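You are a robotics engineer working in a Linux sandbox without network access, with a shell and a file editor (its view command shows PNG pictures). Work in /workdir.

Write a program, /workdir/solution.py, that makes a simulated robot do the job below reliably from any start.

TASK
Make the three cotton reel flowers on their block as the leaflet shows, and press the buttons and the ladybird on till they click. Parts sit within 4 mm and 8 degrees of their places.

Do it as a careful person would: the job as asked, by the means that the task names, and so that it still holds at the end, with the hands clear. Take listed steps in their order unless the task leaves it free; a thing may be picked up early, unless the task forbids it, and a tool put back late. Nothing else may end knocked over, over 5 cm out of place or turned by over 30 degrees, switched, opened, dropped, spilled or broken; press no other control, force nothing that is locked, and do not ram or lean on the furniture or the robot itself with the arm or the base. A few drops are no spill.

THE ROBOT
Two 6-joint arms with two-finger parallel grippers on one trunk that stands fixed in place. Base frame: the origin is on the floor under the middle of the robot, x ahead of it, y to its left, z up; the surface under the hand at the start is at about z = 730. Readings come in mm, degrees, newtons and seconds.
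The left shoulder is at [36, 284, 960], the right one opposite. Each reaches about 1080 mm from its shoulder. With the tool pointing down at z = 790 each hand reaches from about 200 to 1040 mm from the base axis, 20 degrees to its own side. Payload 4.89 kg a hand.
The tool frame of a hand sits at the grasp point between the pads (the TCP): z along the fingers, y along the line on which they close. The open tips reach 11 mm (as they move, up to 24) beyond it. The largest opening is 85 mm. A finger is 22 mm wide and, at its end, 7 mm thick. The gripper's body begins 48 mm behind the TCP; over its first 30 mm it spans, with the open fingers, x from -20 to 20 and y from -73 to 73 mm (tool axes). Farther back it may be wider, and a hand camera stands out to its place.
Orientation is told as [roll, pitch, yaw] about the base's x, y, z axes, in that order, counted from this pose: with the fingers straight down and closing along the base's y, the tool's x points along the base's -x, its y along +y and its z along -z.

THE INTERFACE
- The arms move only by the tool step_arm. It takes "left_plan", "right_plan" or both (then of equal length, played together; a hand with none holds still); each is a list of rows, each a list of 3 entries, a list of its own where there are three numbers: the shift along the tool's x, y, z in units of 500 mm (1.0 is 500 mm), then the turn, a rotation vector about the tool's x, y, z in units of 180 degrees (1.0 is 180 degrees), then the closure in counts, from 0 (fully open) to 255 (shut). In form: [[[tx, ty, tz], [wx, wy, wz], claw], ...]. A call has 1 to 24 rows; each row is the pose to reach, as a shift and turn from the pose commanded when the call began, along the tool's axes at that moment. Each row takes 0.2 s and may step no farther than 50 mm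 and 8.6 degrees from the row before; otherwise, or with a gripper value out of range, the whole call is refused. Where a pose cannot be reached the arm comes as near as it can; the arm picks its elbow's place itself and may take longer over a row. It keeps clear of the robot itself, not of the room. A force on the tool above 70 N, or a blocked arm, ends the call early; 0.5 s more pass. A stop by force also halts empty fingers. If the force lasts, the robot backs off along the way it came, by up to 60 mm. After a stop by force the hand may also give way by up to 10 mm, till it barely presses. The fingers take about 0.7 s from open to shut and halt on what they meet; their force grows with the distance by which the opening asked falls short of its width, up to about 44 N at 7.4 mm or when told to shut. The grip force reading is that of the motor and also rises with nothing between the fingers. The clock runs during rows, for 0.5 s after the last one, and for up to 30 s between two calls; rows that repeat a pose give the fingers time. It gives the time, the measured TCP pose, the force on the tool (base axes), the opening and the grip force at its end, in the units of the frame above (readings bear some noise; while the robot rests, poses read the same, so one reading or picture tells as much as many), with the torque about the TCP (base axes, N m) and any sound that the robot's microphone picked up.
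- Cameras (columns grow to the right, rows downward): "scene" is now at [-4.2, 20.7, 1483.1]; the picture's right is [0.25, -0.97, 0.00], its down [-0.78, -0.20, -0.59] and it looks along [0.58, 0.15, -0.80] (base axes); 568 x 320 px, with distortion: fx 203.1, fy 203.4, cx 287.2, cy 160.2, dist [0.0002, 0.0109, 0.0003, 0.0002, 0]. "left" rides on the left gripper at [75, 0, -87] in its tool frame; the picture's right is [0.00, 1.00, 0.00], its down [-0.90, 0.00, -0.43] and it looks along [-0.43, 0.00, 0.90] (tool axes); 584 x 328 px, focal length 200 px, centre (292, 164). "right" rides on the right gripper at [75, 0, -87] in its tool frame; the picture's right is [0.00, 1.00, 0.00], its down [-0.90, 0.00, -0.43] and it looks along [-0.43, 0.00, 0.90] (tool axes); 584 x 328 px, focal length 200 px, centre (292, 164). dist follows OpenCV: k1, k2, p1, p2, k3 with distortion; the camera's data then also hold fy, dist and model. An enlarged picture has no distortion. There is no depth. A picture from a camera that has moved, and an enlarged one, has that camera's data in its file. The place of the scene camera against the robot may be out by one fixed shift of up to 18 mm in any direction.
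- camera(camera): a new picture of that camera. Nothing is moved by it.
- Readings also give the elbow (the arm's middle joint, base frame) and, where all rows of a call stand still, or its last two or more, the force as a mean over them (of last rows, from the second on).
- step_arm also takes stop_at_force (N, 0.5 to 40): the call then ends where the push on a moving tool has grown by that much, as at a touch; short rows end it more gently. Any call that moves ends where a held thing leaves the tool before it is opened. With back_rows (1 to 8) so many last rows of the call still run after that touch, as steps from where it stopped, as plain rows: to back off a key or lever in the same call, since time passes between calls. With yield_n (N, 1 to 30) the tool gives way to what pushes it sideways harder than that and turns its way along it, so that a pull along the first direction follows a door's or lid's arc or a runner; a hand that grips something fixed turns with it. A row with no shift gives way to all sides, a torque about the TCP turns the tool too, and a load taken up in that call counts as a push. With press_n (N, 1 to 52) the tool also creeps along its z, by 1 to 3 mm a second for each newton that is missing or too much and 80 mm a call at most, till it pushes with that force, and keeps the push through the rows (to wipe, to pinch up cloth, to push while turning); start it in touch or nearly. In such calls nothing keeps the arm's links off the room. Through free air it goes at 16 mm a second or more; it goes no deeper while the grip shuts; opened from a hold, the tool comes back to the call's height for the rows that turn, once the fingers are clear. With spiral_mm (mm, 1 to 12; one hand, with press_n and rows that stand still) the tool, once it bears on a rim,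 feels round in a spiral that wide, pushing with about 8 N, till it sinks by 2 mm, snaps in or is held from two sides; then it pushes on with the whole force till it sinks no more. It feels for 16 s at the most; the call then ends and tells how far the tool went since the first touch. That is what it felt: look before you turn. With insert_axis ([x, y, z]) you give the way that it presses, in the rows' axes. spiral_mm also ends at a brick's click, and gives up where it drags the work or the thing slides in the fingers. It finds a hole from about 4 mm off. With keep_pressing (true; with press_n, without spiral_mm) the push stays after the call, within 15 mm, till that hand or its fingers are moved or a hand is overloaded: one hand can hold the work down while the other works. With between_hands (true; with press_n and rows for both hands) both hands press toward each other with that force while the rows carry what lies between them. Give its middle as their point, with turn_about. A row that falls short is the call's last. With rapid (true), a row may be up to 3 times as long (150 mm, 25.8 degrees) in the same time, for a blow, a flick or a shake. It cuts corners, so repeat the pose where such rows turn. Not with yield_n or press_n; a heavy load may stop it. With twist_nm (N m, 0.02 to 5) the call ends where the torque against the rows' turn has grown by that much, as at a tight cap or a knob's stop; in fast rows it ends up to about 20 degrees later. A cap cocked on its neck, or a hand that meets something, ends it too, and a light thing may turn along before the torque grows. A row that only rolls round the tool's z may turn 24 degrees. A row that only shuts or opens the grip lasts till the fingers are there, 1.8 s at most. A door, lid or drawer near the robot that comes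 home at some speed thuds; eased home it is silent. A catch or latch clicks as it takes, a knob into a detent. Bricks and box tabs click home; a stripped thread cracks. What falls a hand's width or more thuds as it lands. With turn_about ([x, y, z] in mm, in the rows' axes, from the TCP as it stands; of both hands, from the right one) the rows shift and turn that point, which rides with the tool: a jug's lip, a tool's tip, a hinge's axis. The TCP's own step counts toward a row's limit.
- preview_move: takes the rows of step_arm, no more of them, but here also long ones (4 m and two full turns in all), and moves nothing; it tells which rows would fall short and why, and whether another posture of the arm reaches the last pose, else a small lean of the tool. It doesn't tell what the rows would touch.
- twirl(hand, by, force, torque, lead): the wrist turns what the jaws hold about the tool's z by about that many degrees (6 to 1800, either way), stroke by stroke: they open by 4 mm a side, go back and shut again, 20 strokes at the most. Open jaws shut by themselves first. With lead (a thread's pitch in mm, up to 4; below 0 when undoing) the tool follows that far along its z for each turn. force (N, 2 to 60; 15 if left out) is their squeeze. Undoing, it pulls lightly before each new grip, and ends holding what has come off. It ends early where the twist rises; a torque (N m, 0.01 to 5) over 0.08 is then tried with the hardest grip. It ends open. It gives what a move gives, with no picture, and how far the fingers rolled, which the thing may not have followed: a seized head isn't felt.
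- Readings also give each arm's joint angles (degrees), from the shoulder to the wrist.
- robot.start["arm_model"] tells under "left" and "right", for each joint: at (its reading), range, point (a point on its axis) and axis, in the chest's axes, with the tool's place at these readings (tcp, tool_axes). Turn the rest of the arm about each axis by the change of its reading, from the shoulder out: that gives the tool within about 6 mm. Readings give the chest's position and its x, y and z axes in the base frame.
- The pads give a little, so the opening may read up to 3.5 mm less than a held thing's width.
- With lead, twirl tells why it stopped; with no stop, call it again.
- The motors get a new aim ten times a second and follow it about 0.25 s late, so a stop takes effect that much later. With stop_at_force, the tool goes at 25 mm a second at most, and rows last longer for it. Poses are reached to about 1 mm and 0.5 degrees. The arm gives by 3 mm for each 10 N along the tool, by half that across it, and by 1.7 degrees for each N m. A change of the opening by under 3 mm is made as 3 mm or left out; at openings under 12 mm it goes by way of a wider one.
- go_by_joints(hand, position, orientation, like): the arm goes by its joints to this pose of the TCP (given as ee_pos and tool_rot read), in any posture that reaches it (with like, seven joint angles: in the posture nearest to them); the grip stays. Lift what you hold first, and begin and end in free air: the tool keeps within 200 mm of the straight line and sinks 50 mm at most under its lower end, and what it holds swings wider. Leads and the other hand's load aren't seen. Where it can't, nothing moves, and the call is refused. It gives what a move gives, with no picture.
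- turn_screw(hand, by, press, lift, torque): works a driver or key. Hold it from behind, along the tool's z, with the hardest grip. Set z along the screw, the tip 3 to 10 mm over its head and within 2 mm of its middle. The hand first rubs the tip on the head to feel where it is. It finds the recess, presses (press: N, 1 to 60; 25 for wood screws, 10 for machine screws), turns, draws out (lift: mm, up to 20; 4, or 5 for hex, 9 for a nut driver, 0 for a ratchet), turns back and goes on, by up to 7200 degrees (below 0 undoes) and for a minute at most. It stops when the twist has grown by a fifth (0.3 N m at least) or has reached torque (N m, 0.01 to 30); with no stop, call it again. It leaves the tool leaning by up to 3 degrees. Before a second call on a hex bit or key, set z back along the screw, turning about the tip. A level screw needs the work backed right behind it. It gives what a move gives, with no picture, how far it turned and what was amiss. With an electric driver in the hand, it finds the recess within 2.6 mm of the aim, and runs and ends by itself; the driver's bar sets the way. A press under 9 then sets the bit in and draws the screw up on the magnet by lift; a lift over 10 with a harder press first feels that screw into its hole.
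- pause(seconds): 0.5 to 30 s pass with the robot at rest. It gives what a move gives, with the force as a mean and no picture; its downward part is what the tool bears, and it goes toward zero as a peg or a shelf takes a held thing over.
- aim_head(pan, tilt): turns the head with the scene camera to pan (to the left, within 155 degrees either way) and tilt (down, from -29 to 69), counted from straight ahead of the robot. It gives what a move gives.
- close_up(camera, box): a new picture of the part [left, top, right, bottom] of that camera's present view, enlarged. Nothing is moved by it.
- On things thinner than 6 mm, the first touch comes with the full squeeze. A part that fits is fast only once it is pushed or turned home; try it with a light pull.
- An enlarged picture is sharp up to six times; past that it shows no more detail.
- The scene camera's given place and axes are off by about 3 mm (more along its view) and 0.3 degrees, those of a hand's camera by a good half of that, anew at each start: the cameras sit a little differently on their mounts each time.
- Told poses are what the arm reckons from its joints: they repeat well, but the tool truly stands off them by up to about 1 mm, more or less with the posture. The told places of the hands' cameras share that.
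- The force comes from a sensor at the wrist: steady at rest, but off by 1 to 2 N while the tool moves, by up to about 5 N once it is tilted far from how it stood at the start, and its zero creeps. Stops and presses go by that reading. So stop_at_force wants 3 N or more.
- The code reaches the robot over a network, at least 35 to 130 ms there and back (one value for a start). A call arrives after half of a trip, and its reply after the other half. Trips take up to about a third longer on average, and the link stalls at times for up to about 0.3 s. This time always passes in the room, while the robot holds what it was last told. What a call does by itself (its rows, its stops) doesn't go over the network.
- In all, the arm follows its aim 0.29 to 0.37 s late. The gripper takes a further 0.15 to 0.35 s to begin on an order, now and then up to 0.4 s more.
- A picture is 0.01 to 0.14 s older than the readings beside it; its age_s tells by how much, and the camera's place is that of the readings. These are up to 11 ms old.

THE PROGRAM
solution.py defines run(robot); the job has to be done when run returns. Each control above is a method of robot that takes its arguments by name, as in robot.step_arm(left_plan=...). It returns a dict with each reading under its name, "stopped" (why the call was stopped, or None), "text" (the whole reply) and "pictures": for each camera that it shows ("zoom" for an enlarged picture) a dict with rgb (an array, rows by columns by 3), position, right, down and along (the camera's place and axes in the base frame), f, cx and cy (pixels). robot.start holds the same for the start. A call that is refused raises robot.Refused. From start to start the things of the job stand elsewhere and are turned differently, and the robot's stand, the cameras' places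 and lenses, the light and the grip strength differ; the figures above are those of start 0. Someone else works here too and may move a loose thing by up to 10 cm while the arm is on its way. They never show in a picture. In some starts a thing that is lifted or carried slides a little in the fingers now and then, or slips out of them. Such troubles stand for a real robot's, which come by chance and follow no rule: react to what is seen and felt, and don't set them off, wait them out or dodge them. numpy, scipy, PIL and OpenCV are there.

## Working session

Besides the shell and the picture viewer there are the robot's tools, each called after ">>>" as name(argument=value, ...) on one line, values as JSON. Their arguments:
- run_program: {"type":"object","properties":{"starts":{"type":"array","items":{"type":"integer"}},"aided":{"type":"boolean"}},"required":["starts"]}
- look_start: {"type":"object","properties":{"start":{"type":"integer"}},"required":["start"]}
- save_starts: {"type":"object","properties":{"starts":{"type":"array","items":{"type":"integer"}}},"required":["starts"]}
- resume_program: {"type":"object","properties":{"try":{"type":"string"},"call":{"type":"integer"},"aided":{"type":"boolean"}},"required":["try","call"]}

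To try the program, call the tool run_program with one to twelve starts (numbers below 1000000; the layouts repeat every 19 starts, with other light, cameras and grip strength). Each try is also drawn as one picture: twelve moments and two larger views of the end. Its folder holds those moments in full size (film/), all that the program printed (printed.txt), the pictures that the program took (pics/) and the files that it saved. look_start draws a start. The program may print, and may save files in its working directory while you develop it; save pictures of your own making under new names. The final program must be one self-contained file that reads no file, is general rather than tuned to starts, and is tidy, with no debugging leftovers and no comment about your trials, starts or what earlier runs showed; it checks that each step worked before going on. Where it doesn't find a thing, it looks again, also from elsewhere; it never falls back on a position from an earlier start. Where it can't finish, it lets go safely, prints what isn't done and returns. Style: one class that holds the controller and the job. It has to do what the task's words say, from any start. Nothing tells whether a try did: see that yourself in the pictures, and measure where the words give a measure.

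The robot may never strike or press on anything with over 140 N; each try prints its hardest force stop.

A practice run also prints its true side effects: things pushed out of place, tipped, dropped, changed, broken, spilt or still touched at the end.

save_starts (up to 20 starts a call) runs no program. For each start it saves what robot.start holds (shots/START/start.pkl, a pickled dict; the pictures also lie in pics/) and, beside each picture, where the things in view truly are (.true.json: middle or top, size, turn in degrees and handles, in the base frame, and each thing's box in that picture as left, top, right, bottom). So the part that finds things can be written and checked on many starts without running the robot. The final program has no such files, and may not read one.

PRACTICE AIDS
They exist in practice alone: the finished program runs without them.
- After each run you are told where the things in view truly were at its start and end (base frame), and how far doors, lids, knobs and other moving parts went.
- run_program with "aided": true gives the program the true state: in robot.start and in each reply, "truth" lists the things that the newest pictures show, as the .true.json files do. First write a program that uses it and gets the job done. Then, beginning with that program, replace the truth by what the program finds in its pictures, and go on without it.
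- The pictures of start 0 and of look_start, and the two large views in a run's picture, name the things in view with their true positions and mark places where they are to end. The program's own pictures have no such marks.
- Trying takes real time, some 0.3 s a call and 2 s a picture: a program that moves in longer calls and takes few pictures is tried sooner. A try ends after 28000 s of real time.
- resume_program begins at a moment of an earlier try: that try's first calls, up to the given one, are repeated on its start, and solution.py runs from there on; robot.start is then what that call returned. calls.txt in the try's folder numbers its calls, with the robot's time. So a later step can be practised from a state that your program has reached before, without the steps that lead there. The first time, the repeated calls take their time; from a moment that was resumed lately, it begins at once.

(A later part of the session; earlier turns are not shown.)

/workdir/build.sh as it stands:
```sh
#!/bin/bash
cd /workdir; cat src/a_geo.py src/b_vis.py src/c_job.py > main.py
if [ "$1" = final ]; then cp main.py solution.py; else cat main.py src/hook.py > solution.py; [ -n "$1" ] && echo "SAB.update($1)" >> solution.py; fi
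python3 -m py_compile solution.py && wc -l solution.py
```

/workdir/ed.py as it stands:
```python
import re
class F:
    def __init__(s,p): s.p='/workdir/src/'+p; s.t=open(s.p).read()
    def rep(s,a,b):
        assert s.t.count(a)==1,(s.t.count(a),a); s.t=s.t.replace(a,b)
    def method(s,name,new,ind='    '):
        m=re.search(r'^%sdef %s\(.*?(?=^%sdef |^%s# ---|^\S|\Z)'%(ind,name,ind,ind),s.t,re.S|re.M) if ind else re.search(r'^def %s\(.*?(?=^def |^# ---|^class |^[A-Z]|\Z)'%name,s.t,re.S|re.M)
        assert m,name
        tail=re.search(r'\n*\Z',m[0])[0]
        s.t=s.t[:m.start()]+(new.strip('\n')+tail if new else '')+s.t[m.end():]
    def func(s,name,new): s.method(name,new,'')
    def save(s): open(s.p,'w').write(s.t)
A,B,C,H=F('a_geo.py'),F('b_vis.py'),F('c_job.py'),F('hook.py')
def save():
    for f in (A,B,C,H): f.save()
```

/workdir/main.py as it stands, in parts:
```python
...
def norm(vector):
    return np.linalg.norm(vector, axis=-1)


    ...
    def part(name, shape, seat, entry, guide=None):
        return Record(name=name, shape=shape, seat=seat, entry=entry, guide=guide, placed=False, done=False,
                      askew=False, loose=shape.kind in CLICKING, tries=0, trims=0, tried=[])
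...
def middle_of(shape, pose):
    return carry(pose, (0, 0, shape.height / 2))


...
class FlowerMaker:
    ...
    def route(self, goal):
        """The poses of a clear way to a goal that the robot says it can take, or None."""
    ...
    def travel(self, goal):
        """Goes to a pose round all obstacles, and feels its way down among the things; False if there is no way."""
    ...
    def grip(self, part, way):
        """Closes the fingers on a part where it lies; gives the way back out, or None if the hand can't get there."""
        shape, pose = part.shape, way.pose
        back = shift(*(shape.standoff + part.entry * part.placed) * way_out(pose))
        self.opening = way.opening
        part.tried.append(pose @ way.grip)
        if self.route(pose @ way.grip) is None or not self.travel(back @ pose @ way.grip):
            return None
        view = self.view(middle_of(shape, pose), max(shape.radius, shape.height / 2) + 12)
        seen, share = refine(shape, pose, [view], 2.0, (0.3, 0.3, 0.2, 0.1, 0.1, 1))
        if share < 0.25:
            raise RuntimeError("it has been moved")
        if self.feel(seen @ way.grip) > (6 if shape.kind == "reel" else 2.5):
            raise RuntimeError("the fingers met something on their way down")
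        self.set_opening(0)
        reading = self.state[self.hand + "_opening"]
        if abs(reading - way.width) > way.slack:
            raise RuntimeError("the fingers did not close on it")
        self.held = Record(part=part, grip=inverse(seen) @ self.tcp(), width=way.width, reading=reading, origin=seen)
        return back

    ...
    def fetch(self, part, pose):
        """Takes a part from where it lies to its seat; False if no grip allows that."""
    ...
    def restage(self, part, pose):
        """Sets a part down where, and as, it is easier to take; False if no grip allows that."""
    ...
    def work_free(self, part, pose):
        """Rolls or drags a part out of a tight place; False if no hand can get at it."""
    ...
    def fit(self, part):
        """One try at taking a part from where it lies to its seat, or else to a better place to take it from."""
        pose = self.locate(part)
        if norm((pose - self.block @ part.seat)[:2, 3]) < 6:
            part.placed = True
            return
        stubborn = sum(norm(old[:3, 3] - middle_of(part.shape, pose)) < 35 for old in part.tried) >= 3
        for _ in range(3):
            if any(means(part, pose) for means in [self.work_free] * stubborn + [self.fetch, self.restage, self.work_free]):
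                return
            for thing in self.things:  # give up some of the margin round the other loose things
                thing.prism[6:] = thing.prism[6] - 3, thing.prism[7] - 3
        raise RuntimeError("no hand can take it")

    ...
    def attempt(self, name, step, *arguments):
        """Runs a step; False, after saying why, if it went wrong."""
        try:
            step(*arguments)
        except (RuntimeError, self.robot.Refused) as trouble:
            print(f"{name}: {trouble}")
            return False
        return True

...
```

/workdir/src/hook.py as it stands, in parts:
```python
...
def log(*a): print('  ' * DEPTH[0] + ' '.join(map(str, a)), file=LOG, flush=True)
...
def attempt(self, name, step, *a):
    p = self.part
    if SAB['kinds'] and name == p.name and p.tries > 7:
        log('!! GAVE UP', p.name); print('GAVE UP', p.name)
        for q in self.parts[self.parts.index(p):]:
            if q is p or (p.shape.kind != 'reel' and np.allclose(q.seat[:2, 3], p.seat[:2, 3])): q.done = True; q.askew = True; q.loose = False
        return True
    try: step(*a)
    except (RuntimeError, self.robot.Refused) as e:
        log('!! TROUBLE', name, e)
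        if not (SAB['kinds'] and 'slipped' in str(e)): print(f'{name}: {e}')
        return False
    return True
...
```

>>> resume_program(try="036_start46", call=399, aided=true)

```text
start 46: the program ran to its end; ended at 750 s after 139 calls; force stops 0; side effects: none; picture: runs/040_start46/film.png
truly, at the start (base frame, mm): flower block middle [496.0, 138.0, 751.0], turned -141.0 degrees; short green stem middle [635.0, 372.0, 801.0], turned 90.0 degrees; pink cotton reel middle [424.0, 547.0, 754.0], turned 49.0 degrees; pink tin flower middle [622.0, -227.0, 744.0], turned 10.0 degrees; long green stem middle [635.0, 488.0, 828.0], turned 90.0 degrees; purple cotton reel middle [572.0, 512.0, 758.0], turned -110.0 degrees; purple tin flower middle [527.0, -144.0, 744.0], turned 32.0 degrees; medium green stem middle [635.0, 430.0, 814.0], turned 90.0 degrees; orange cotton reel middle [382.0, 364.0, 754.0], turned 156.0 degrees; orange tin flower middle [545.0, -57.0, 744.0], turned 88.0 degrees; yellow button middle [486.0, -31.0, 743.0], turned -105.0 degrees; yellow button middle [705.0, -91.0, 735.0], turned -72.0 degrees; yellow button middle [420.0, -226.0, 743.0], turned 100.0 degrees; wooden ladybird middle [403.0, -49.0, 745.0], turned 146.0 degrees; flower leaflet middle [776.0, 150.0, 863.0], turned -90.0 degrees; petal board middle [540.0, -130.0, 734.0], turned -90.0 degrees
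truly, at the end (base frame, mm): flower block middle [496.0, 137.0, 751.0], turned -141.0 degrees; short green stem middle [559.0, 189.0, 799.0], turned 40.0 degrees; pink cotton reel middle [424.0, 547.0, 754.0], turned 49.0 degrees; pink tin flower middle [560.0, 189.0, 843.0], turned 39.0 degrees; long green stem middle [495.0, 135.0, 827.0], turned 73.0 degrees; purple cotton reel middle [572.0, 512.0, 758.0], turned -110.0 degrees; purple tin flower middle [427.0, 247.0, 736.0], turned 152.0 degrees; medium green stem middle [432.0, 86.0, 812.0], turned 70.0 degrees; orange cotton reel middle [382.0, 363.0, 754.0], turned 156.0 degrees; orange tin flower middle [545.0, -57.0, 744.0], turned 88.0 degrees; yellow button middle [486.0, -31.0, 743.0], turned -105.0 degrees; yellow button middle [705.0, -91.0, 735.0], turned -72.0 degrees; yellow button middle [420.0, -226.0, 743.0], turned 100.0 degrees; wooden ladybird middle [403.0, -49.0, 745.0], turned 146.0 degrees
purple flower: it is stuck
)
         ~~~~^^^^
  File "solution.py", line 1832, in g
    try: o = f(*a, **k)
             ~^^^^^^^^^
  File "solution.py", line 1660, in fit
    if any(means(part, pose) for means in [self.work_free] * stubborn + [self.fetch, self.restage, self.work_free]):
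                                          ~~~~~~~~~~~~~~~~~^~~~~~~~~~
TypeError: can't multiply sequence by non-int of type 'numpy.bool'
```

```bash
cd /workdir && grep -v "^ *= \|block <P\|things\|> survey\|rollings\|- search" runs/040_start46/log.txt | sed "s/'insert_axis': \[[^]]*\]//" | cut -c1-160 | head -36
```

```text
> fit purple flower #7 right
  > locate purple flower #7 right
    > examine flower [567.5 509.  752.1] #11 right
    > examine flower [526.3 153.2 780.1] #33 left
      ~ refine flower [15, 16, 17] by [-0.  0.  0.] [ 0. -0. -0.] share 0.94 err [-0.2  0.3 -0.6] tilt 0.0/0 yaw -0.0
  > restage purple flower <P [530.8 149.3 765.4] t0.0 y15.0> #50 left
  > work_free purple flower <P [530.8 149.3 765.4] t0.0 y15.0> #50 left
    - draggings left purple flower <P [530.8 149.3 765.4] t0.0 y15.0> = [22]
    > pull [1] #50 left
      #56 {'stop_at_force': 4.0} [531.1, 116.8, 790.6] F [-0.1, -1.3, 0.4] op 0.0 stopped in row 6 (left hand): the force on the tool changed by as much as was 
      - feel <T [530.8 117.  782.8] t60.0 y-90.0> 1.50 4.00 = 7.79
      #57 {'press_n': 6, } [531.0, 87.5, 784.1] F [-0.5, -0.6, -0.8] op 0.0  []
      - feel <T [530.9  87.6 811.8] t59.9 y-89.7> 5.00 10.00 = 0.57
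      !! MOVED purple tin flower [531. 149. 772.] [531. 138. 772.] 0
> fit purple flower #66 left
  > locate purple flower #66 left
    > examine flower [567.5 509.  752.1] #70 left
    > examine flower [525.1 144.  780.1] #83 left
      ~ refine flower [34, 35, 36] by [ 0. -0.  0.] [-0.  0. -0.] share 0.81 err [ 0.1 -0.1 -0.3] tilt 0.0/0 yaw 0.1
  > restage purple flower <P [531.1 137.9 765.7] t0.0 y25.1> #98 left
    > pick purple flower <T [535.6 128.3 785.4] t20.0 y-64.9> #100 left
      ~ refine flower [41] by [0.2 0.1 0. ] [ 0. -0. -0.] share 1.00 err [ 0.3  0.1 -0.3] tilt 0.0/0 yaw 0.1
      - feel <T [535.8 128.4 785.4] t20.0 y-64.9> = 0.63
      - feel <T [537.6 127.4 825.6] t20.2 y-65.3> 5.00 15.00 = 5.99
!! TROUBLE purple flower it is stuck
> recover #108 left
  > set_down [7] #108 left
    #115 {'stop_at_force': 5.0} [444.9, 253.1, 755.0] F [1.5, -2.0, 0.9] op 40.8 stopped in row 9 (left hand): the force on the tool changed by as much as was a
    - feel <T [444.4 253.1 745. ] t20.2 y-0.6> 3.00 = 10.05
    > let_go 35 #115 left
      - feel <T [444.8 253.1 790. ] t20.2 y-0.6> 5.00 10.00 = 0.41
    !! MOVED purple tin flower [531. 138. 772.] [427. 247. 736.] 0
> fit purple flower #123 left
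  > locate purple flower #123 left
    > examine flower [419.2 243.2 744.1] #123 left
      ~ refine flower [46, 47, 48] by [ 0. -0. -0.] [ 0. -0.  0.] share 0.92 err [ 0.  -0.4 -0.3] tilt 0.0/0 yaw -0.0
```

```bash
cd /workdir && python3 - <<'E'
from ed import *
C.rep('''        stubborn = sum(norm(old[:3, 3] - middle_of(part.shape, pose)) < 35 for old in part.tried) >= 3
        for _ in range(3):
            if any(means(part, pose) for means in [self.work_free] * stubborn + [self.fetch, self.restage, self.work_free]):
''','''        failures = sum(norm(old[:3, 3] - middle_of(part.shape, pose)) < 35 for old in part.tried)
        if failures >= 3 and self.work_free(part, pose):
            return
        for _ in range(3):
            if self.fetch(part, pose) or self.restage(part, pose) or self.work_free(part, pose):
''')
C.rep('''        part.tried.append(pose @ way.grip)
        if self.route(pose @ way.grip) is None or not self.travel(back @ pose @ way.grip):
            return None
''','''        if self.route(pose @ way.grip) is None or not self.travel(back @ pose @ way.grip):
            return None
        part.tried.append(pose @ way.grip)
''')
C.rep('''        except (RuntimeError, self.robot.Refused) as trouble:''','''        except Exception as trouble:  # whatever it is, the hands still have to be got clear''')
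H.rep('''    except (RuntimeError, self.robot.Refused) as e:
        log('!! TROUBLE', name, e)''','''    except Exception as e:
        log('!! TROUBLE', name, e)
        if not isinstance(e, RuntimeError): log(traceback.format_exc()); print('BUG', repr(e))''')
save()
E
./build.sh
```

```text
1928 solution.py
```

>>> run_program(starts=[76,77,78,79,80,81,82,83,84,85,86,87], aided=true)

```text
start 76: the program ran to its end; ended at 1150 s after 839 calls; force stops 0; side effects: none; picture: runs/041_start76/film.png
truly, at the start (base frame, mm): flower block middle [452.0, 192.0, 751.0], turned 37.0 degrees; short green stem middle [585.0, 422.0, 801.0], turned 90.0 degrees; pink cotton reel middle [385.0, 597.0, 754.0], turned 36.0 degrees; pink tin flower middle [688.0, -98.0, 736.0], turned -139.0 degrees; long green stem middle [585.0, 538.0, 828.0], turned 90.0 degrees; purple cotton reel middle [362.0, 501.0, 758.0], turned -24.0 degrees; purple tin flower middle [432.0, -168.0, 744.0], turned -97.0 degrees; medium green stem middle [585.0, 480.0, 814.0], turned 90.0 degrees; orange cotton reel middle [521.0, 444.0, 758.0], turned 92.0 degrees; orange tin flower middle [551.0, -23.0, 744.0], turned -15.0 degrees; yellow button middle [373.0, 15.0, 743.0], turned -180.0 degrees; yellow button middle [689.0, -195.0, 735.0], turned 102.0 degrees; yellow button middle [584.0, -195.0, 735.0], turned 44.0 degrees; wooden ladybird middle [474.0, 15.0, 745.0], turned 38.0 degrees; flower leaflet middle [726.0, 200.0, 863.0], turned -90.0 degrees; petal board middle [490.0, -80.0, 734.0], turned -90.0 degrees
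truly, at the end (base frame, mm): flower block middle [452.0, 192.0, 751.0], turned 37.0 degrees; short green stem middle [387.0, 143.0, 799.0], turned 21.0 degrees; pink cotton reel middle [387.0, 142.0, 786.0], turned 66.0 degrees; pink tin flower middle [388.0, 143.0, 843.0], turned -84.0 degrees; long green stem middle [453.0, 192.0, 826.0], turned 67.0 degrees; purple cotton reel middle [452.0, 192.0, 786.0], turned -97.0 degrees; purple tin flower middle [453.0, 193.0, 898.0], turned -53.0 degrees; medium green stem middle [518.0, 241.0, 812.0], turned 67.0 degrees; orange cotton reel middle [518.0, 241.0, 786.0], turned 63.0 degrees; orange tin flower middle [519.0, 241.0, 870.0], turned -15.0 degrees; yellow button middle [388.0, 143.0, 855.0], turned -170.0 degrees; yellow button middle [518.0, 242.0, 882.0], turned 140.0 degrees; yellow button middle [453.0, 193.0, 910.0], turned -7.0 degrees; wooden ladybird middle [500.0, 196.0, 774.0], turned 37.0 degrees
All three flowers and the ladybird are in place.

start 77: the program ran to its end; ended at 1214 s after 908 calls; force stops 0; side effects: none; picture: runs/041_start77/film.png
truly, at the start (base frame, mm): flower block middle [465.0, 153.0, 751.0], turned -98.0 degrees; short green stem middle [571.0, 366.0, 801.0], turned 91.0 degrees; pink cotton reel middle [518.0, 442.0, 758.0], turned 85.0 degrees; pink tin flower middle [635.0, -229.0, 742.0], turned -8.0 degrees; long green stem middle [568.0, 482.0, 828.0], turned 91.0 degrees; purple cotton reel middle [505.0, 493.0, 758.0], turned 76.0 degrees; purple tin flower middle [507.0, -245.0, 742.0], turned -148.0 degrees; medium green stem middle [570.0, 424.0, 814.0], turned 91.0 degrees; orange cotton reel middle [354.0, 391.0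, 758.0], turned -158.0 degrees; orange tin flower middle [563.0, -53.0, 744.0], turned -110.0 degrees; yellow button middle [367.0, -73.0, 743.0], turned 59.0 degrees; yellow button middle [611.0, -115.0, 743.0], turned -97.0 degrees; yellow button middle [560.0, -123.0, 743.0], turned -130.0 degrees; wooden ladybird middle [432.0, -32.0, 743.0], turned 61.0 degrees; flower leaflet middle [717.0, 147.0, 863.0], turned -89.0 degrees; petal board middle [487.0, -138.0, 734.0], turned -89.0 degrees
truly, at the end (base frame, mm): flower block middle [465.0, 153.0, 751.0], turned -98.0 degrees; short green stem middle [477.0, 234.0, 799.0], turned 26.0 degrees; pink cotton reel middle [477.0, 234.0, 786.0], turned -120.0 degrees; pink tin flower middle [477.0, 234.0, 843.0], turned 22.0 degrees; long green stem middle [465.0, 153.0, 826.0], turned 24.0 degrees; purple cotton reel middle [465.0, 153.0, 786.0], turned -108.0 degrees; purple tin flower middle [466.0, 153.0, 898.0], turned -9.0 degrees; medium green stem middle [454.0, 72.0, 812.0], turned 38.0 degrees; orange cotton reel middle [453.0, 72.0, 786.0], turned 152.0 degrees; orange tin flower middle [454.0, 71.0, 870.0], turned -98.0 degrees; yellow button middle [454.0, 72.0, 882.0], turned 69.0 degrees; yellow button middle [477.0, 234.0, 855.0], turned -72.0 degrees; yellow button middle [466.0, 153.0, 910.0], turned -101.0 degrees; wooden ladybird middle [434.0, 116.0, 774.0], turned -100.0 degrees
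All three flowers and the ladybird are in place.

start 78: the program ran to its end; ended at 1262 s after 877 calls; force stops 0; side effects: none; picture: runs/041_start78/film.png
truly, at the start (base frame, mm): flower block middle [508.0, 80.0, 751.0], turned 33.0 degrees; short green stem middle [635.0, 322.0, 801.0], turned 90.0 degrees; pink cotton reel middle [553.0, 401.0, 758.0], turned -46.0 degrees; pink tin flower middle [656.0, -293.0, 740.0], turned 178.0 degrees; long green stem middle [635.0, 438.0, 828.0], turned 90.0 degrees; purple cotton reel middle [561.0, 526.0, 750.0], turned 171.0 degrees; purple tin flower middle [507.0, -265.0, 744.0], turned 62.0 degrees; medium green stem middle [635.0, 380.0, 814.0], turned 90.0 degrees; orange cotton reel middle [530.0, 456.0, 758.0], turned 100.0 degrees; orange tin flower middle [625.0, -131.0, 744.0], turned 90.0 degrees; yellow button middle [385.0, -74.0, 735.0], turned -80.0 degrees; yellow button middle [470.0, -142.0, 743.0], turned -147.0 degrees; yellow button middle [721.0, -179.0, 735.0], turned -68.0 degrees; wooden ladybird middle [465.0, -75.0, 743.0], turned -170.0 degrees; flower leaflet middle [776.0, 100.0, 863.0], turned -90.0 degrees; petal board middle [540.0, -180.0, 734.0], turned -90.0 degrees
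truly, at the end (base frame, mm): flower block middle [508.0, 80.0, 751.0], turned 33.0 degrees; short green stem middle [439.0, 35.0, 799.0], turned 19.0 degrees; pink cotton reel middle [439.0, 35.0, 786.0], turned -30.0 degrees; pink tin flower middle [439.0, 34.0, 843.0], turned -27.0 degrees; long green stem middle [508.0, 80.0, 826.0], turned 79.0 degrees; purple cotton reel middle [508.0, 79.0, 786.0], turned 71.0 degrees; purple tin flower middle [507.0, 80.0, 898.0], turned 78.0 degrees; medium green stem middle [577.0, 124.0, 812.0], turned 78.0 degrees; orange cotton reel middle [576.0, 124.0, 786.0], turned 90.0 degrees; orange tin flower middle [577.0, 125.0, 870.0], turned 85.0 degrees; yellow button middle [439.0, 35.0, 855.0], turned -11.0 degrees; yellow button middle [508.0, 80.0, 910.0], turned -127.0 degrees; yellow button middle [577.0, 124.0, 882.0], turned -66.0 degrees; wooden ladybird middle [556.0, 81.0, 774.0], turned 33.0 degrees
All three flowers and the ladybird are in place.

start 79: the program ran to its end; ended at 1236 s after 846 calls; force stops 0; side effects: none; picture: runs/041_start79/film.png
truly, at the start (base frame, mm): flower block middle [556.0, 203.0, 751.0], turned 104.0 degrees; short green stem middle [634.0, 422.0, 801.0], turned 90.0 degrees; pink cotton reel middle [550.0, 617.0, 745.0], turned 168.0 degrees; pink tin flower middle [591.0, -184.0, 743.0], turned 5.0 degrees; long green stem middle [635.0, 538.0, 828.0], turned 90.0 degrees; purple cotton reel middle [407.0, 534.0, 758.0], turned 49.0 degrees; purple tin flower middle [449.0, -76.0, 744.0], turned 32.0 degrees; medium green stem middle [635.0, 480.0, 814.0], turned 90.0 degrees; orange cotton reel middle [462.0, 628.0, 750.0], turned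 -24.0 degrees; orange tin flower middle [561.0, -34.0, 744.0], turned -112.0 degrees; yellow button middle [451.0, 12.0, 743.0], turned -67.0 degrees; yellow button middle [633.0, -58.0, 743.0], turned -168.0 degrees; yellow button middle [424.0, -185.0, 741.0], turned 93.0 degrees; wooden ladybird middle [634.0, 28.0, 743.0], turned 85.0 degrees; flower leaflet middle [776.0, 200.0, 863.0], turned -90.0 degrees; petal board middle [540.0, -80.0, 734.0], turned -90.0 degrees
truly, at the end (base frame, mm): flower block middle [556.0, 203.0, 751.0], turned 104.0 degrees; short green stem middle [577.0, 123.0, 799.0], turned 25.0 degrees; pink cotton reel middle [577.0, 123.0, 786.0], turned 31.0 degrees; pink tin flower middle [577.0, 123.0, 843.0], turned 108.0 degrees; long green stem middle [556.0, 203.0, 826.0], turned 59.0 degrees; purple cotton reel middle [556.0, 203.0, 786.0], turned -81.0 degrees; purple tin flower middle [556.0, 204.0, 898.0], turned 60.0 degrees; medium green stem middle [536.0, 282.0, 812.0], turned 90.0 degrees; orange cotton reel middle [535.0, 282.0, 786.0], turned 70.0 degrees; orange tin flower middle [537.0, 281.0, 870.0], turned -50.0 degrees; yellow button middle [577.0, 123.0, 855.0], turned -58.0 degrees; yellow button middle [535.0, 282.0, 882.0], turned -105.0 degrees; yellow button middle [556.0, 204.0, 910.0], turned -119.0 degrees; wooden ladybird middle [570.0, 249.0, 774.0], turned 105.0 degrees
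All three flowers and the ladybird are in place.

start 80: the program ran to its end; ended at 1258 s after 878 calls; force stops 0; side effects: none; picture: runs/041_start80/film.png
truly, at the start (base frame, mm): flower block middle [407.0, 110.0, 751.0], turned 130.0 degrees; short green stem middle [535.0, 322.0, 801.0], turned 90.0 degrees; pink cotton reel middle [426.0, 523.0, 750.0], turned 44.0 degrees; pink tin flower middle [588.0, -171.0, 742.0], turned -46.0 degrees; long green stem middle [535.0, 438.0, 828.0], turned 90.0 degrees; purple cotton reel middle [326.0, 497.0, 754.0], turned -55.0 degrees; purple tin flower middle [569.0, -276.0, 744.0], turned 63.0 degrees; medium green stem middle [535.0, 380.0, 814.0], turned 90.0 degrees; orange cotton reel middle [326.0, 435.0, 758.0], turned -119.0 degrees; orange tin flower middle [313.0, -107.0, 744.0], turned 51.0 degrees; yellow button middle [419.0, -75.0, 741.0], turned 168.0 degrees; yellow button middle [385.0, -165.0, 743.0], turned -80.0 degrees; yellow button middle [425.0, -294.0, 735.0], turned -90.0 degrees; wooden ladybird middle [470.0, -74.0, 743.0], turned -128.0 degrees; flower leaflet middle [676.0, 100.0, 863.0], turned -90.0 degrees; petal board middle [440.0, -180.0, 734.0], turned -90.0 degrees
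truly, at the end (base frame, mm): flower block middle [407.0, 110.0, 751.0], turned 130.0 degrees; short green stem middle [460.0, 47.0, 799.0], turned 7.0 degrees; pink cotton reel middle [460.0, 47.0, 786.0], turned 40.0 degrees; pink tin flower middle [460.0, 48.0, 843.0], turned -50.0 degrees; long green stem middle [407.0, 111.0, 826.0], turned 40.0 degrees; purple cotton reel middle [408.0, 111.0, 786.0], turned 11.0 degrees; purple tin flower middle [407.0, 111.0, 898.0], turned 85.0 degrees; medium green stem middle [355.0, 173.0, 812.0], turned 70.0 degrees; orange cotton reel middle [355.0, 174.0, 786.0], turned -88.0 degrees; orange tin flower middle [355.0, 174.0, 870.0], turned 78.0 degrees; yellow button middle [460.0, 48.0, 855.0], turned 67.0 degrees; yellow button middle [355.0, 173.0, 882.0], turned -43.0 degrees; yellow button middle [408.0, 111.0, 910.0], turned 43.0 degrees; wooden ladybird middle [400.0, 158.0, 774.0], turned 128.0 degrees
All three flowers and the ladybird are in place.

start 81: the program ran to its end; ended at 1143 s after 829 calls; force stops 0; side effects: none; picture: runs/041_start81/film.png
truly, at the start (base frame, mm): flower block middle [435.0, 120.0, 751.0], turned -105.0 degrees; short green stem middle [535.0, 322.0, 801.0], turned 90.0 degrees; pink cotton reel middle [312.0, 420.0, 758.0], turned 137.0 degrees; pink tin flower middle [624.0, -184.0, 736.0], turned -178.0 degrees; long green stem middle [535.0, 438.0, 828.0], turned 90.0 degrees; purple cotton reel middle [370.0, 436.0, 758.0], turned 48.0 degrees; purple tin flower middle [515.0, -237.0, 744.0], turned 15.0 degrees; medium green stem middle [535.0, 380.0, 814.0], turned 90.0 degrees; orange cotton reel middle [489.0, 364.0, 758.0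], turned 121.0 degrees; orange tin flower middle [525.0, -131.0, 744.0], turned 90.0 degrees; yellow button middle [319.0, -75.0, 741.0], turned 160.0 degrees; yellow button middle [619.0, -281.0, 735.0], turned 82.0 degrees; yellow button middle [399.0, -197.0, 743.0], turned 89.0 degrees; wooden ladybird middle [293.0, -165.0, 743.0], turned 180.0 degrees; flower leaflet middle [676.0, 100.0, 863.0], turned -90.0 degrees; petal board middle [440.0, -180.0, 734.0], turned -90.0 degrees
truly, at the end (base frame, mm): flower block middle [435.0, 120.0, 751.0], turned -105.0 degrees; short green stem middle [456.0, 199.0, 799.0], turned 30.0 degrees; pink cotton reel middle [456.0, 199.0, 786.0], turned -68.0 degrees; pink tin flower middle [457.0, 200.0, 843.0], turned -166.0 degrees; long green stem middle [435.0, 120.0, 826.0], turned 45.0 degrees; purple cotton reel middle [436.0, 120.0, 786.0], turned -166.0 degrees; purple tin flower middle [435.0, 120.0, 898.0], turned 75.0 degrees; medium green stem middle [414.0, 41.0, 812.0], turned 59.0 degrees; orange cotton reel middle [414.0, 41.0, 786.0], turned 72.0 degrees; orange tin flower middle [414.0, 43.0, 870.0], turned 100.0 degrees; yellow button middle [457.0, 200.0, 855.0], turned 111.0 degrees; yellow button middle [414.0, 42.0, 882.0], turned 124.0 degrees; yellow button middle [436.0, 120.0, 910.0], turned 122.0 degrees; wooden ladybird middle [400.0, 87.0, 774.0], turned -106.0 degrees
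All three flowers and the ladybird are in place.

start 82: the program ran to its end; ended at 1416 s after 1106 calls; force stops 0; side effects: rf reel b on the floor; picture: runs/041_start82/film.png
truly, at the start (base frame, mm): flower block middle [472.0, 66.0, 751.0], turned -95.0 degrees; short green stem middle [585.0, 272.0, 801.0], turned 90.0 degrees; pink cotton reel middle [490.0, 388.0, 758.0], turned 48.0 degrees; pink tin flower middle [633.0, -281.0, 743.0], turned 125.0 degrees; long green stem middle [585.0, 388.0, 828.0], turned 90.0 degrees; purple cotton reel middle [394.0, 407.0, 758.0], turned 3.0 degrees; purple tin flower middle [366.0, -237.0, 744.0], turned -125.0 degrees; medium green stem middle [585.0, 330.0, 814.0], turned 90.0 degrees; orange cotton reel middle [493.0, 318.0, 758.0], turned -97.0 degrees; orange tin flower middle [575.0, -181.0, 744.0], turned 90.0 degrees; yellow button middle [387.0, -145.0, 743.0], turned -63.0 degrees; yellow button middle [444.0, -201.0, 743.0], turned -106.0 degrees; yellow button middle [459.0, -349.0, 735.0], turned -95.0 degrees; wooden ladybird middle [553.0, -120.0, 742.0], turned 32.0 degrees; flower leaflet middle [726.0, 50.0, 863.0], turned -90.0 degrees; petal board middle [490.0, -230.0, 734.0], turned -90.0 degrees
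truly, at the end (base frame, mm): flower block middle [472.0, 66.0, 751.0], turned -96.0 degrees; short green stem middle [480.0, 147.0, 799.0], turned 107.0 degrees; pink cotton reel middle [480.0, 147.0, 786.0], turned 71.0 degrees; pink tin flower middle [633.0, -281.0, 743.0], turned 125.0 degrees; long green stem middle [471.0, 66.0, 826.0], turned 25.0 degrees; purple cotton reel middle [271.0, -49.0, 15.0], turned -35.0 degrees; purple tin flower middle [366.0, -237.0, 744.0], turned -125.0 degrees; medium green stem middle [464.0, -15.0, 812.0], turned 84.0 degrees; orange cotton reel middle [493.0, 318.0, 758.0], turned -97.0 degrees; orange tin flower middle [575.0, -181.0, 744.0], turned 90.0 degrees; yellow button middle [387.0, -145.0, 743.0], turned -63.0 degrees; yellow button middle [444.0, -201.0, 743.0], turned -106.0 degrees; yellow button middle [459.0, -349.0, 735.0], turned -95.0 degrees; wooden ladybird middle [442.0, 28.0, 774.0], turned -96.0 degrees
purple reel: it slipped out of the fingers
purple reel: it was not found
purple reel: it was not found
purple reel: it was not found
purple reel: it was not found
purple reel: it was not found
purple reel: it was not found
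purple reel: it was not found
purple reel: it was not found
purple reel: it was not found
purple reel: it was not found
purple reel: it was not found
Not done: purple reel, orange reel, pink flower, purple flower, orange flower, button on the pink flower, button on the purple flower, button on the orange flower

start 83: the program ran to its end; ended at 1202 s after 824 calls; force stops 0; side effects: none; picture: runs/041_start83/film.png
truly, at the start (base frame, mm): flower block middle [512.0, 250.0, 751.0], turned 172.0 degrees; short green stem middle [634.0, 372.0, 801.0], turned 90.0 degrees; pink cotton reel middle [579.0, 519.0, 758.0], turned 97.0 degrees; pink tin flower middle [713.0, -121.0, 736.0], turned -99.0 degrees; long green stem middle [635.0, 488.0, 828.0], turned 90.0 degrees; purple cotton reel middle [439.0, 478.0, 758.0], turned 101.0 degrees; purple tin flower middle [543.0, -233.0, 743.0], turned 140.0 degrees; medium green stem middle [635.0, 430.0, 814.0], turned 90.0 degrees; orange cotton reel middle [579.0, 361.0, 758.0], turned 7.0 degrees; orange tin flower middle [625.0, -81.0, 744.0], turned 90.0 degrees; yellow button middle [395.0, -135.0, 741.0], turned -129.0 degrees; yellow button middle [532.0, -114.0, 743.0], turned -75.0 degrees; yellow button middle [695.0, -199.0, 735.0], turned -29.0 degrees; wooden ladybird middle [424.0, -56.0, 745.0], turned -58.0 degrees; flower leaflet middle [776.0, 150.0, 863.0], turned -90.0 degrees; petal board middle [540.0, -130.0, 734.0], turned -90.0 degrees
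truly, at the end (base frame, mm): flower block middle [513.0, 248.0, 751.0], turned 172.0 degrees; short green stem middle [595.0, 236.0, 799.0], turned 35.0 degrees; pink cotton reel middle [595.0, 236.0, 786.0], turned 22.0 degrees; pink tin flower middle [595.0, 236.0, 843.0], turned -129.0 degrees; long green stem middle [513.0, 248.0, 826.0], turned 97.0 degrees; purple cotton reel middle [513.0, 248.0, 786.0], turned 145.0 degrees; purple tin flower middle [514.0, 248.0, 898.0], turned -98.0 degrees; medium green stem middle [432.0, 260.0, 812.0], turned 112.0 degrees; orange cotton reel middle [432.0, 260.0, 786.0], turned -39.0 degrees; orange tin flower middle [431.0, 261.0, 870.0], turned 119.0 degrees; yellow button middle [595.0, 236.0, 855.0], turned -119.0 degrees; yellow button middle [514.0, 249.0, 910.0], turned -43.0 degrees; yellow button middle [432.0, 260.0, 882.0], turned 25.0 degrees; wooden ladybird middle [476.0, 279.0, 774.0], turned 172.0 degrees
All three flowers and the ladybird are in place.

start 84: the program ran to its end; ended at 1152 s after 840 calls; force stops 0; side effects: none; picture: runs/041_start84/film.png
truly, at the start (base frame, mm): flower block middle [496.0, 138.0, 751.0], turned -141.0 degrees; short green stem middle [635.0, 372.0, 801.0], turned 90.0 degrees; pink cotton reel middle [424.0, 547.0, 754.0], turned 49.0 degrees; pink tin flower middle [622.0, -227.0, 744.0], turned 10.0 degrees; long green stem middle [635.0, 488.0, 828.0], turned 90.0 degrees; purple cotton reel middle [572.0, 512.0, 758.0], turned -110.0 degrees; purple tin flower middle [527.0, -144.0, 744.0], turned 32.0 degrees; medium green stem middle [635.0, 430.0, 814.0], turned 90.0 degrees; orange cotton reel middle [382.0,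 364.0, 754.0], turned 156.0 degrees; orange tin flower middle [545.0, -57.0, 744.0], turned 88.0 degrees; yellow button middle [486.0, -31.0, 743.0], turned -105.0 degrees; yellow button middle [705.0, -91.0, 735.0], turned -72.0 degrees; yellow button middle [420.0, -226.0, 743.0], turned 100.0 degrees; wooden ladybird middle [403.0, -49.0, 745.0], turned 146.0 degrees; flower leaflet middle [776.0, 150.0, 863.0], turned -90.0 degrees; petal board middle [540.0, -130.0, 734.0], turned -90.0 degrees
truly, at the end (base frame, mm): flower block middle [496.0, 138.0, 751.0], turned -141.0 degrees; short green stem middle [560.0, 190.0, 799.0], turned 39.0 degrees; pink cotton reel middle [559.0, 190.0, 786.0], turned 64.0 degrees; pink tin flower middle [560.0, 190.0, 843.0], turned 39.0 degrees; long green stem middle [496.0, 138.0, 826.0], turned 40.0 degrees; purple cotton reel middle [496.0, 138.0, 786.0], turned 65.0 degrees; purple tin flower middle [497.0, 138.0, 898.0], turned 40.0 degrees; medium green stem middle [433.0, 86.0, 812.0], turned 24.0 degrees; orange cotton reel middle [432.0, 87.0, 786.0], turned 109.0 degrees; orange tin flower middle [433.0, 88.0, 870.0], turned 117.0 degrees; yellow button middle [497.0, 138.0, 910.0], turned -86.0 degrees; yellow button middle [433.0, 87.0, 882.0], turned -128.0 degrees; yellow button middle [560.0, 190.0, 855.0], turned 126.0 degrees; wooden ladybird middle [448.0, 132.0, 774.0], turned -142.0 degrees
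All three flowers and the ladybird are in place.

start 85: the program ran to its end; ended at 1303 s after 954 calls; force stops 0; side effects: none; picture: runs/041_start85/film.png
truly, at the start (base frame, mm): flower block middle [471.0, 145.0, 751.0], turned -12.0 degrees; short green stem middle [585.0, 422.0, 801.0], turned 90.0 degrees; pink cotton reel middle [503.0, 564.0, 758.0], turned -150.0 degrees; pink tin flower middle [580.0, -147.0, 744.0], turned -172.0 degrees; long green stem middle [585.0, 538.0, 828.0], turned 90.0 degrees; purple cotton reel middle [383.0, 534.0, 758.0], turned -168.0 degrees; purple tin flower middle [490.0, -128.0, 744.0], turned 90.0 degrees; medium green stem middle [585.0, 480.0, 814.0], turned 90.0 degrees; orange cotton reel middle [392.0, 631.0, 750.0], turned -138.0 degrees; orange tin flower middle [575.0, -31.0, 744.0], turned 90.0 degrees; yellow button middle [503.0, -40.0, 743.0], turned -126.0 degrees; yellow button middle [555.0, -85.0, 743.0], turned -164.0 degrees; yellow button middle [454.0, -194.0, 735.0], turned -139.0 degrees; wooden ladybird middle [468.0, 1.0, 745.0], turned 87.0 degrees; flower leaflet middle [726.0, 200.0, 863.0], turned -90.0 degrees; petal board middle [490.0, -80.0, 734.0], turned -90.0 degrees
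truly, at the end (base frame, mm): flower block middle [470.0, 145.0, 751.0], turned -12.0 degrees; short green stem middle [390.0, 162.0, 799.0], turned 22.0 degrees; pink cotton reel middle [390.0, 162.0, 786.0], turned -177.0 degrees; pink tin flower middle [390.0, 162.0, 843.0], turned -132.0 degrees; long green stem middle [470.0, 145.0, 826.0], turned 68.0 degrees; purple cotton reel middle [469.0, 145.0, 786.0], turned 100.0 degrees; purple tin flower middle [471.0, 145.0, 898.0], turned 123.0 degrees; medium green stem middle [550.0, 128.0, 812.0], turned 64.0 degrees; orange cotton reel middle [550.0, 128.0, 786.0], turned 151.0 degrees; orange tin flower middle [550.0, 130.0, 870.0], turned 92.0 degrees; yellow button middle [550.0, 129.0, 882.0], turned -125.0 degrees; yellow button middle [470.0, 145.0, 910.0], turned -136.0 degrees; yellow button middle [390.0, 162.0, 855.0], turned 161.0 degrees; wooden ladybird middle [505.0, 112.0, 774.0], turned -12.0 degrees
ladybird: it slipped out of the fingers
purple flower: it has been moved
All three flowers and the ladybird are in place.

start 86: the program ran to its end; ended at 1174 s after 821 calls; force stops 0; side effects: none; picture: runs/041_start86/film.png
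truly, at the start (base frame, mm): flower block middle [480.0, 178.0, 751.0], turned -167.0 degrees; short green stem middle [585.0, 372.0, 801.0], turned 90.0 degrees; pink cotton reel middle [508.0, 549.0, 750.0], turned 31.0 degrees; pink tin flower middle [616.0, -221.0, 744.0], turned 164.0 degrees; long green stem middle [585.0, 488.0, 828.0], turned 90.0 degrees; purple cotton reel middle [368.0, 436.0, 758.0], turned -166.0 degrees; purple tin flower middle [499.0, -170.0, 744.0], turned -107.0 degrees; medium green stem middle [585.0, 430.0, 814.0], turned 90.0 degrees; orange cotton reel middle [413.0, 492.0, 758.0], turned 84.0 degrees; orange tin flower middle [552.0, -38.0, 744.0], turned -21.0 degrees; yellow button middle [392.0, -35.0, 743.0], turned -166.0 degrees; yellow button middle [432.0, -238.0, 740.0], turned -178.0 degrees; yellow button middle [613.0, -147.0, 743.0], turned 33.0 degrees; wooden ladybird middle [465.0, -51.0, 745.0], turned -15.0 degrees; flower leaflet middle [726.0, 150.0, 863.0], turned -90.0 degrees; petal board middle [490.0, -130.0, 734.0], turned -90.0 degrees
truly, at the end (base frame, mm): flower block middle [480.0, 178.0, 751.0], turned -167.0 degrees; short green stem middle [560.0, 197.0, 799.0], turned 27.0 degrees; pink cotton reel middle [560.0, 198.0, 786.0], turned 35.0 degrees; pink tin flower middle [560.0, 197.0, 843.0], turned -167.0 degrees; long green stem middle [480.0, 179.0, 826.0], turned 59.0 degrees; purple cotton reel middle [480.0, 179.0, 786.0], turned -161.0 degrees; purple tin flower middle [480.0, 178.0, 898.0], turned -76.0 degrees; medium green stem middle [401.0, 160.0, 812.0], turned 43.0 degrees; orange cotton reel middle [400.0, 160.0, 786.0], turned 13.0 degrees; orange tin flower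 middle [402.0, 160.0, 870.0], turned -13.0 degrees; yellow button middle [480.0, 179.0, 910.0], turned -148.0 degrees; yellow button middle [401.0, 160.0, 882.0], turned -42.0 degrees; yellow button middle [560.0, 197.0, 855.0], turned 65.0 degrees; wooden ladybird middle [434.0, 194.0, 774.0], turned -167.0 degrees
All three flowers and the ladybird are in place.

start 87: the program ran to its end; ended at 1286 s after 915 calls; force stops 0; side effects: none; picture: runs/041_start87/film.png
truly, at the start (base frame, mm): flower block middle [596.0, 188.0, 751.0], turned -98.0 degrees; short green stem middle [635.0, 422.0, 801.0], turned 90.0 degrees; pink cotton reel middle [440.0, 447.0, 758.0], turned -123.0 degrees; pink tin flower middle [635.0, -129.0, 744.0], turned 90.0 degrees; long green stem middle [635.0, 538.0, 828.0], turned 90.0 degrees; purple cotton reel middle [368.0, 498.0, 745.0], turned -76.0 degrees; purple tin flower middle [519.0, -179.0, 744.0], turned 160.0 degrees; medium green stem middle [635.0, 480.0, 814.0], turned 90.0 degrees; orange cotton reel middle [537.0, 474.0, 758.0], turned 37.0 degrees; orange tin flower middle [608.0, -30.0, 744.0], turned -31.0 degrees; yellow button middle [440.0, 32.0, 741.0], turned 21.0 degrees; yellow button middle [489.0, -50.0, 743.0], turned -6.0 degrees; yellow button middle [650.0, -195.0, 735.0], turned -117.0 degrees; wooden ladybird middle [387.0, -177.0, 737.0], turned -179.0 degrees; flower leaflet middle [776.0, 200.0, 863.0], turned -90.0 degrees; petal board middle [540.0, -80.0, 734.0], turned -90.0 degrees
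truly, at the end (base frame, mm): flower block middle [596.0, 188.0, 751.0], turned -98.0 degrees; short green stem middle [607.0, 270.0, 799.0], turned 37.0 degrees; pink cotton reel middle [607.0, 270.0, 786.0], turned 173.0 degrees; pink tin flower middle [608.0, 270.0, 843.0], turned 82.0 degrees; long green stem middle [596.0, 188.0, 826.0], turned 67.0 degrees; purple cotton reel middle [596.0, 188.0, 786.0], turned -81.0 degrees; purple tin flower middle [596.0, 188.0, 898.0], turned 172.0 degrees; medium green stem middle [585.0, 107.0, 812.0], turned 67.0 degrees; orange cotton reel middle [585.0, 107.0, 786.0], turned -138.0 degrees; orange tin flower middle [585.0, 106.0, 870.0], turned -46.0 degrees; yellow button middle [585.0, 107.0, 882.0], turned -47.0 degrees; yellow button middle [608.0, 270.0, 855.0], turned 44.0 degrees; yellow button middle [596.0, 189.0, 910.0], turned -169.0 degrees; wooden ladybird middle [565.0, 151.0, 774.0], turned -102.0 degrees
All three flowers and the ladybird are in place.
```

```bash
cd /workdir && n=$(grep -n "TROUBLE" runs/041_start82/log.txt | head -1 | cut -d: -f1); sed -n "$((n-16)),$((n+8))p" runs/041_start82/log.txt | cut -c1-260; echo; grep -h "!! SLID\|left the tool" runs/041_start*/log.txt | grep -v "tilt 180\|orange flower" | cut -c1-170 | sed 's/  */ /g' | head -40
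```

```text
    > examine reel [390.5 402.4 752.4] #359 left
      - search reel (view view view) [390.5 402.4 752.4] = (<P [393.6 407.  739.2] t0.3 y0.8> 0.70)
      ~ refine reel [116, 117, 118] by [-0. -0. -0.] [-0.  0. 11.] share 0.76 err [-0.3  0.1  1.2] tilt 0.0/0 yaw 0.0
      = <P [393.7 407.1 739.2] t0.0 y11.8>
    > survey None #369 left
      block <P [471.3  66.5 766.4] t0.0 y-95.5> leaflet <P [634.   50.8 730.4] t0.0 y-1.0> shift [  5.7   3.5 -13. ] table 730.4
      things pu[390 402]595 pu[ 360 -235]1446 pi[ 626 -280]1006 or[ 571 -181]1158 or[489 314]539 ye[723 562]31752 ye[ 453 -345]560 ye[ 443 -201]428 ye[ 386 -144]415
    = <P [393.7 407.1 739.2] t0.0 y11.8>
  > pick purple reel <T [402.6 407.1 771.7] t58.0 y0.6> #375 left
    ~ refine reel [123] by [ 0.5 -0.  -0. ] [-0.  0. -0.] share 0.92 err [0.1 0.1 1.1] tilt 0.0/0 yaw 0.0
    - feel <T [403.1 407.1 771.7] t58.0 y0.6> = 0.34
    - feel <T [403.1 407.4 821.5] t57.9 y0.6> 5.00 15.00 = 0.46
    = True
  > insert purple reel #383 left
    > find_mouth purple reel #383 left
      #386 {} [379.0, 58.7, 882.1] F [-0.4, -2.3, -0.7] op 0.0 stopped in row 5 (left hand): the held thing left the tool; the commanded pose is now the  ['heard: thud']
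!! TROUBLE purple reel it slipped out of the fingers
> recover #386 left
  #387 {} [378.9, 58.7, 881.9] F [-0.5, -2.3, -0.5] op 8.0  ['heard: thud']
  - feel <T [378.9  58.7 921.9] t49.8 y-94.4> 5.00 10.00 = 0.45
  > survey None #388 left
    !! MOVED purple cotton reel [394. 407. 758.] [271. -49.  15.] 90
    block <P [471.3  66.5 766.4] t0.0 y-95.5> leaflet <P [634.   50.8 730.4] t0.0 y-1.0> shift [  5.7   3.5 -13. ] table 730.4
    things pu[ 360 -235]1442 pi[ 626 -280]1002 or[ 571 -181]1160 or[489 314]552 ye[723 562]31767 ye[ 453 -345]558 ye[ 443 -201]428 ye[ 386 -144]415
> fit purple reel #394 left

 !! SLID ladybird tool frame [-0.5 2.2 -0.5] tilt 1 0 pic 32
 !! SLID ladybird tool frame [-1.1 1.4 -0.5] tilt 1 0 pic 33
 !! SLID ladybird tool frame [-1.2 2.5 -0.7] tilt 1 0 pic 34
 !! SLID ladybird tool frame [-1.2 2.5 -0.7] tilt 1 0 pic 35
 !! SLID ladybird tool frame [-0.6 2.1 -0.8] tilt 1 0 pic 36
 !! SLID pink flower tool frame [-2.6 -1.6 -0.1] tilt 2 0 pic 166
 !! SLID pink flower tool frame [-2.6 -1.6 -0.1] tilt 2 0 pic 167
 !! SLID pink flower tool frame [-3. -1.1 -0.3] tilt 1 0 pic 168
 !! SLID pink flower tool frame [-3. -1.1 -0.3] tilt 1 0 pic 169
 !! SLID pink flower tool frame [-2. -0.6 0.2] tilt 1 0 pic 170
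 !! SLID purple flower tool frame [-0.8 -1.7 -0.7] tilt 1 0 pic 189
 !! SLID purple flower tool frame [-0.8 -1.7 -0.7] tilt 1 0 pic 190
 !! SLID button on the pink flower tool frame [-0.7 -1.3 -0.5] tilt 0 0 pic 228
 !! SLID button on the pink flower tool frame [-0.7 -1.3 -0.5] tilt 0 0 pic 229
 !! SLID button on the pink flower tool frame [-1. -2.3 -0.5] tilt 0 0 pic 230
 !! SLID button on the pink flower tool frame [-1. -2.3 -0.5] tilt 0 0 pic 231
 !! SLID button on the pink flower tool frame [-0.8 -1.5 -0.4] tilt 0 0 pic 232
 !! SLID button on the purple flower tool frame [0.6 0.3 1.8] tilt 1 0 pic 235
 !! SLID button on the purple flower tool frame [0.6 0.3 1.8] tilt 1 0 pic 236
 !! SLID button on the purple flower tool frame [0.2 0.1 2. ] tilt 0 0 pic 237
 !! SLID button on the purple flower tool frame [0.2 0.1 2. ] tilt 0 0 pic 238
 !! SLID button on the purple flower tool frame [-0.1 0.6 1.7] tilt 0 0 pic 239
 !! SLID ladybird tool frame [-0.2 -1.7 -0.7] tilt 1 0 pic 31
 !! SLID ladybird tool frame [-0.2 -1.7 -0.7] tilt 1 0 pic 32
 !! SLID ladybird tool frame [-0.4 -2. 0.1] tilt 1 0 pic 33
 !! SLID ladybird tool frame [-0.4 -2. 0.1] tilt 1 0 pic 34
 !! SLID ladybird tool frame [ 0.2 -2.3 0.1] tilt 1 0 pic 35
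 !! SLID long stem tool frame [-0. 0.5 -1.9] tilt 0 0 pic 71
 !! SLID long stem tool frame [-0. 0.5 -1.9] tilt 0 0 pic 72
 !! SLID pink reel tool frame [ 0.8 -0.5 1.3] tilt 176 0 pic 103
 !! SLID pink reel tool frame [ 0.8 -0.5 1.3] tilt 176 0 pic 104
 !! SLID pink reel tool frame [1.5 0.2 1.2] tilt 176 0 pic 105
 !! SLID pink reel tool frame [1.5 0.2 1.2] tilt 176 0 pic 106
 !! SLID pink reel tool frame [ 0.7 -0.4 0.5] tilt 176 0 pic 107
 !! SLID ladybird tool frame [-0.8 -1.5 0.4] tilt 1 0 pic 32
 !! SLID ladybird tool frame [-0.8 -1.5 0.4] tilt 1 0 pic 33
 !! SLID ladybird tool frame [-0.9 -0.8 1.1] tilt 1 0 pic 36
 !! SLID orange reel tool frame [-0.3 1.3 1.1] tilt 0 0 pic 138
 !! SLID orange reel tool frame [-0.3 1.3 1.1] tilt 0 0 pic 139
 !! SLID long stem tool frame [-0. 1. -1.6] tilt 0 0 pic 66
```

```bash
cd /workdir && grep -B3 "TROUBLE.*slipped" runs/0[0-3]*/log.txt runs/041*/log.txt | grep "left the tool" | cut -c1-140 | sed 's/  */ /g' | grep -v "035_\|033_\|036_" | head -40
```

```text
runs/041_start82/log.txt- #386 {} [379.0, 58.7, 882.1] F [-0.4, -2.3, -0.7] op 0.0 stopped in row 5 (left hand): the held thing left th
runs/041_start85/log.txt- #89 {} [457.3, 20.5, 840.3] F [-0.1, -0.3, 0.1] op 0.0 stopped in row 5 (left hand): the held thing left the 
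```

```bash
cd /workdir && grep -h "!! MOVED" runs/0*/log.txt | grep -v "reel\|tin flower\|ladybird" | sed 's/  */ /g' | cut -c1-100 | sort | uniq | head -20; echo; grep -c "!! MOVED" runs/041*/log.txt; grep "!! MOVED" runs/041*/log.txt | sed 's/  */ /g' | cut -c1-130; echo; grep -c "> trim" runs/041*/log.txt; for s in 76 77 78 79 80 81 83 84 85 86 87; do grep -A3 "> lower" runs/041_start$s/log.txt >/dev/null; echo -n "$s: lower $(grep -c '> lower' runs/041_start$s/log.txt) mouth $(grep -c '> find_mouth' runs/041_start$s/log.txt) restage $(grep -c '> restage' runs/041_start$s/log.txt) prev $(grep -c PREVIEW runs/041_start$s/log.txt); "; done
```

```text
 !! MOVED flower block [388. 211. 784.] [498. 111. 783.] 25
 !! MOVED flower block [404. 124. 751.] [388. 211. 784.] 27
 !! MOVED flower block [407. 111. 751.] [404. 124. 751.] 0
 !! MOVED flower block [412. -47. 751.] [359. -62. 751.] 0
 !! MOVED flower block [446. 1. 751.] [412. -47. 751.] 0
 !! MOVED flower block [452. 192. 751.] [484. 247. 751.] 0
 !! MOVED flower block [469. 69. 751.] [446. 1. 751.] 0
 !! MOVED flower block [472. 66. 751.] [553. 61. 751.] 0
 !! MOVED flower block [492. 107. 751.] [494. 210. 784.] 28
 !! MOVED flower block [494. 210. 784.] [546. 146. 751.] 0
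 !! MOVED flower block [496. 138. 751.] [546. 181. 751.] 0
 !! MOVED flower block [498. 111. 783.] [492. 107. 751.] 0
 !! MOVED flower block [512. 250. 751.] [502. 205. 751.] 0
 !! MOVED flower block [546. 146. 751.] [559. 127. 751.] 0
 !! MOVED flower block [553. 170. 755.] [548. 163. 754.] 2
 !! MOVED flower block [556. 172. 763.] [562. 166. 754.] 2
 !! MOVED flower block [557. 147. 751.] [562. 160. 754.] 2
 !! MOVED flower block [559. 127. 751.] [557. 147. 751.] 0
 !! MOVED flower block [561. 165. 755.] [556. 172. 763.] 6
 !! MOVED flower block [562. 166. 754.] [553. 170. 755.] 2

runs/041_start76/log.txt:0
runs/041_start77/log.txt:0
runs/041_start78/log.txt:1
runs/041_start79/log.txt:0
runs/041_start80/log.txt:0
runs/041_start81/log.txt:0
runs/041_start82/log.txt:2
runs/041_start83/log.txt:0
runs/041_start84/log.txt:0
runs/041_start85/log.txt:3
runs/041_start86/log.txt:0
runs/041_start87/log.txt:1
runs/041_start78/log.txt: !! MOVED purple cotton reel [561. 526. 750.] [461. 227. 750.] 0
runs/041_start82/log.txt: !! MOVED wooden ladybird [ 553. -120. 742.] [541. -32. 737.] 0
runs/041_start82/log.txt: !! MOVED purple cotton reel [394. 407. 758.] [271. -49. 15.] 90
runs/041_start85/log.txt: !! MOVED wooden ladybird [468. 1. 745.] [427. 72. 738.] 156
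runs/041_start85/log.txt: !! MOVED wooden ladybird [427. 72. 738.] [497. 291. 737.] 0
runs/041_start85/log.txt: !! MOVED purple tin flower [ 490. -128. 744.] [406. -89. 744.] 0
runs/041_start87/log.txt: !! MOVED pink cotton reel [440. 447. 758.] [487. 491. 758.] 0

runs/041_start76/log.txt:0
runs/041_start77/log.txt:1
runs/041_start78/log.txt:0
runs/041_start79/log.txt:0
runs/041_start80/log.txt:0
runs/041_start81/log.txt:0
runs/041_start82/log.txt:0
runs/041_start83/log.txt:0
runs/041_start84/log.txt:1
runs/041_start85/log.txt:0
runs/041_start86/log.txt:0
runs/041_start87/log.txt:0
76: lower 13 mouth 13 restage 0 prev 0; 77: lower 13 mouth 13 restage 0 prev 0; 78: lower 13 mouth 13 restage 1 prev 0; 79: lower 13 mouth 13 restage 0 prev 0; 80: lower 13 mouth 13 restage 1 prev 0; 81: lower 13 mouth 13 restage 0 prev 21; 83: lower 13 mouth 13 restage 0 prev 0; 84: lower 13 mouth 13 restage 0 prev 0; 85: lower 13 mouth 14 restage 1 prev 15; 86: lower 13 mouth 13 restage 0 prev 0; 87: lower 13 mouth 13 restage 2 prev 0; 
```

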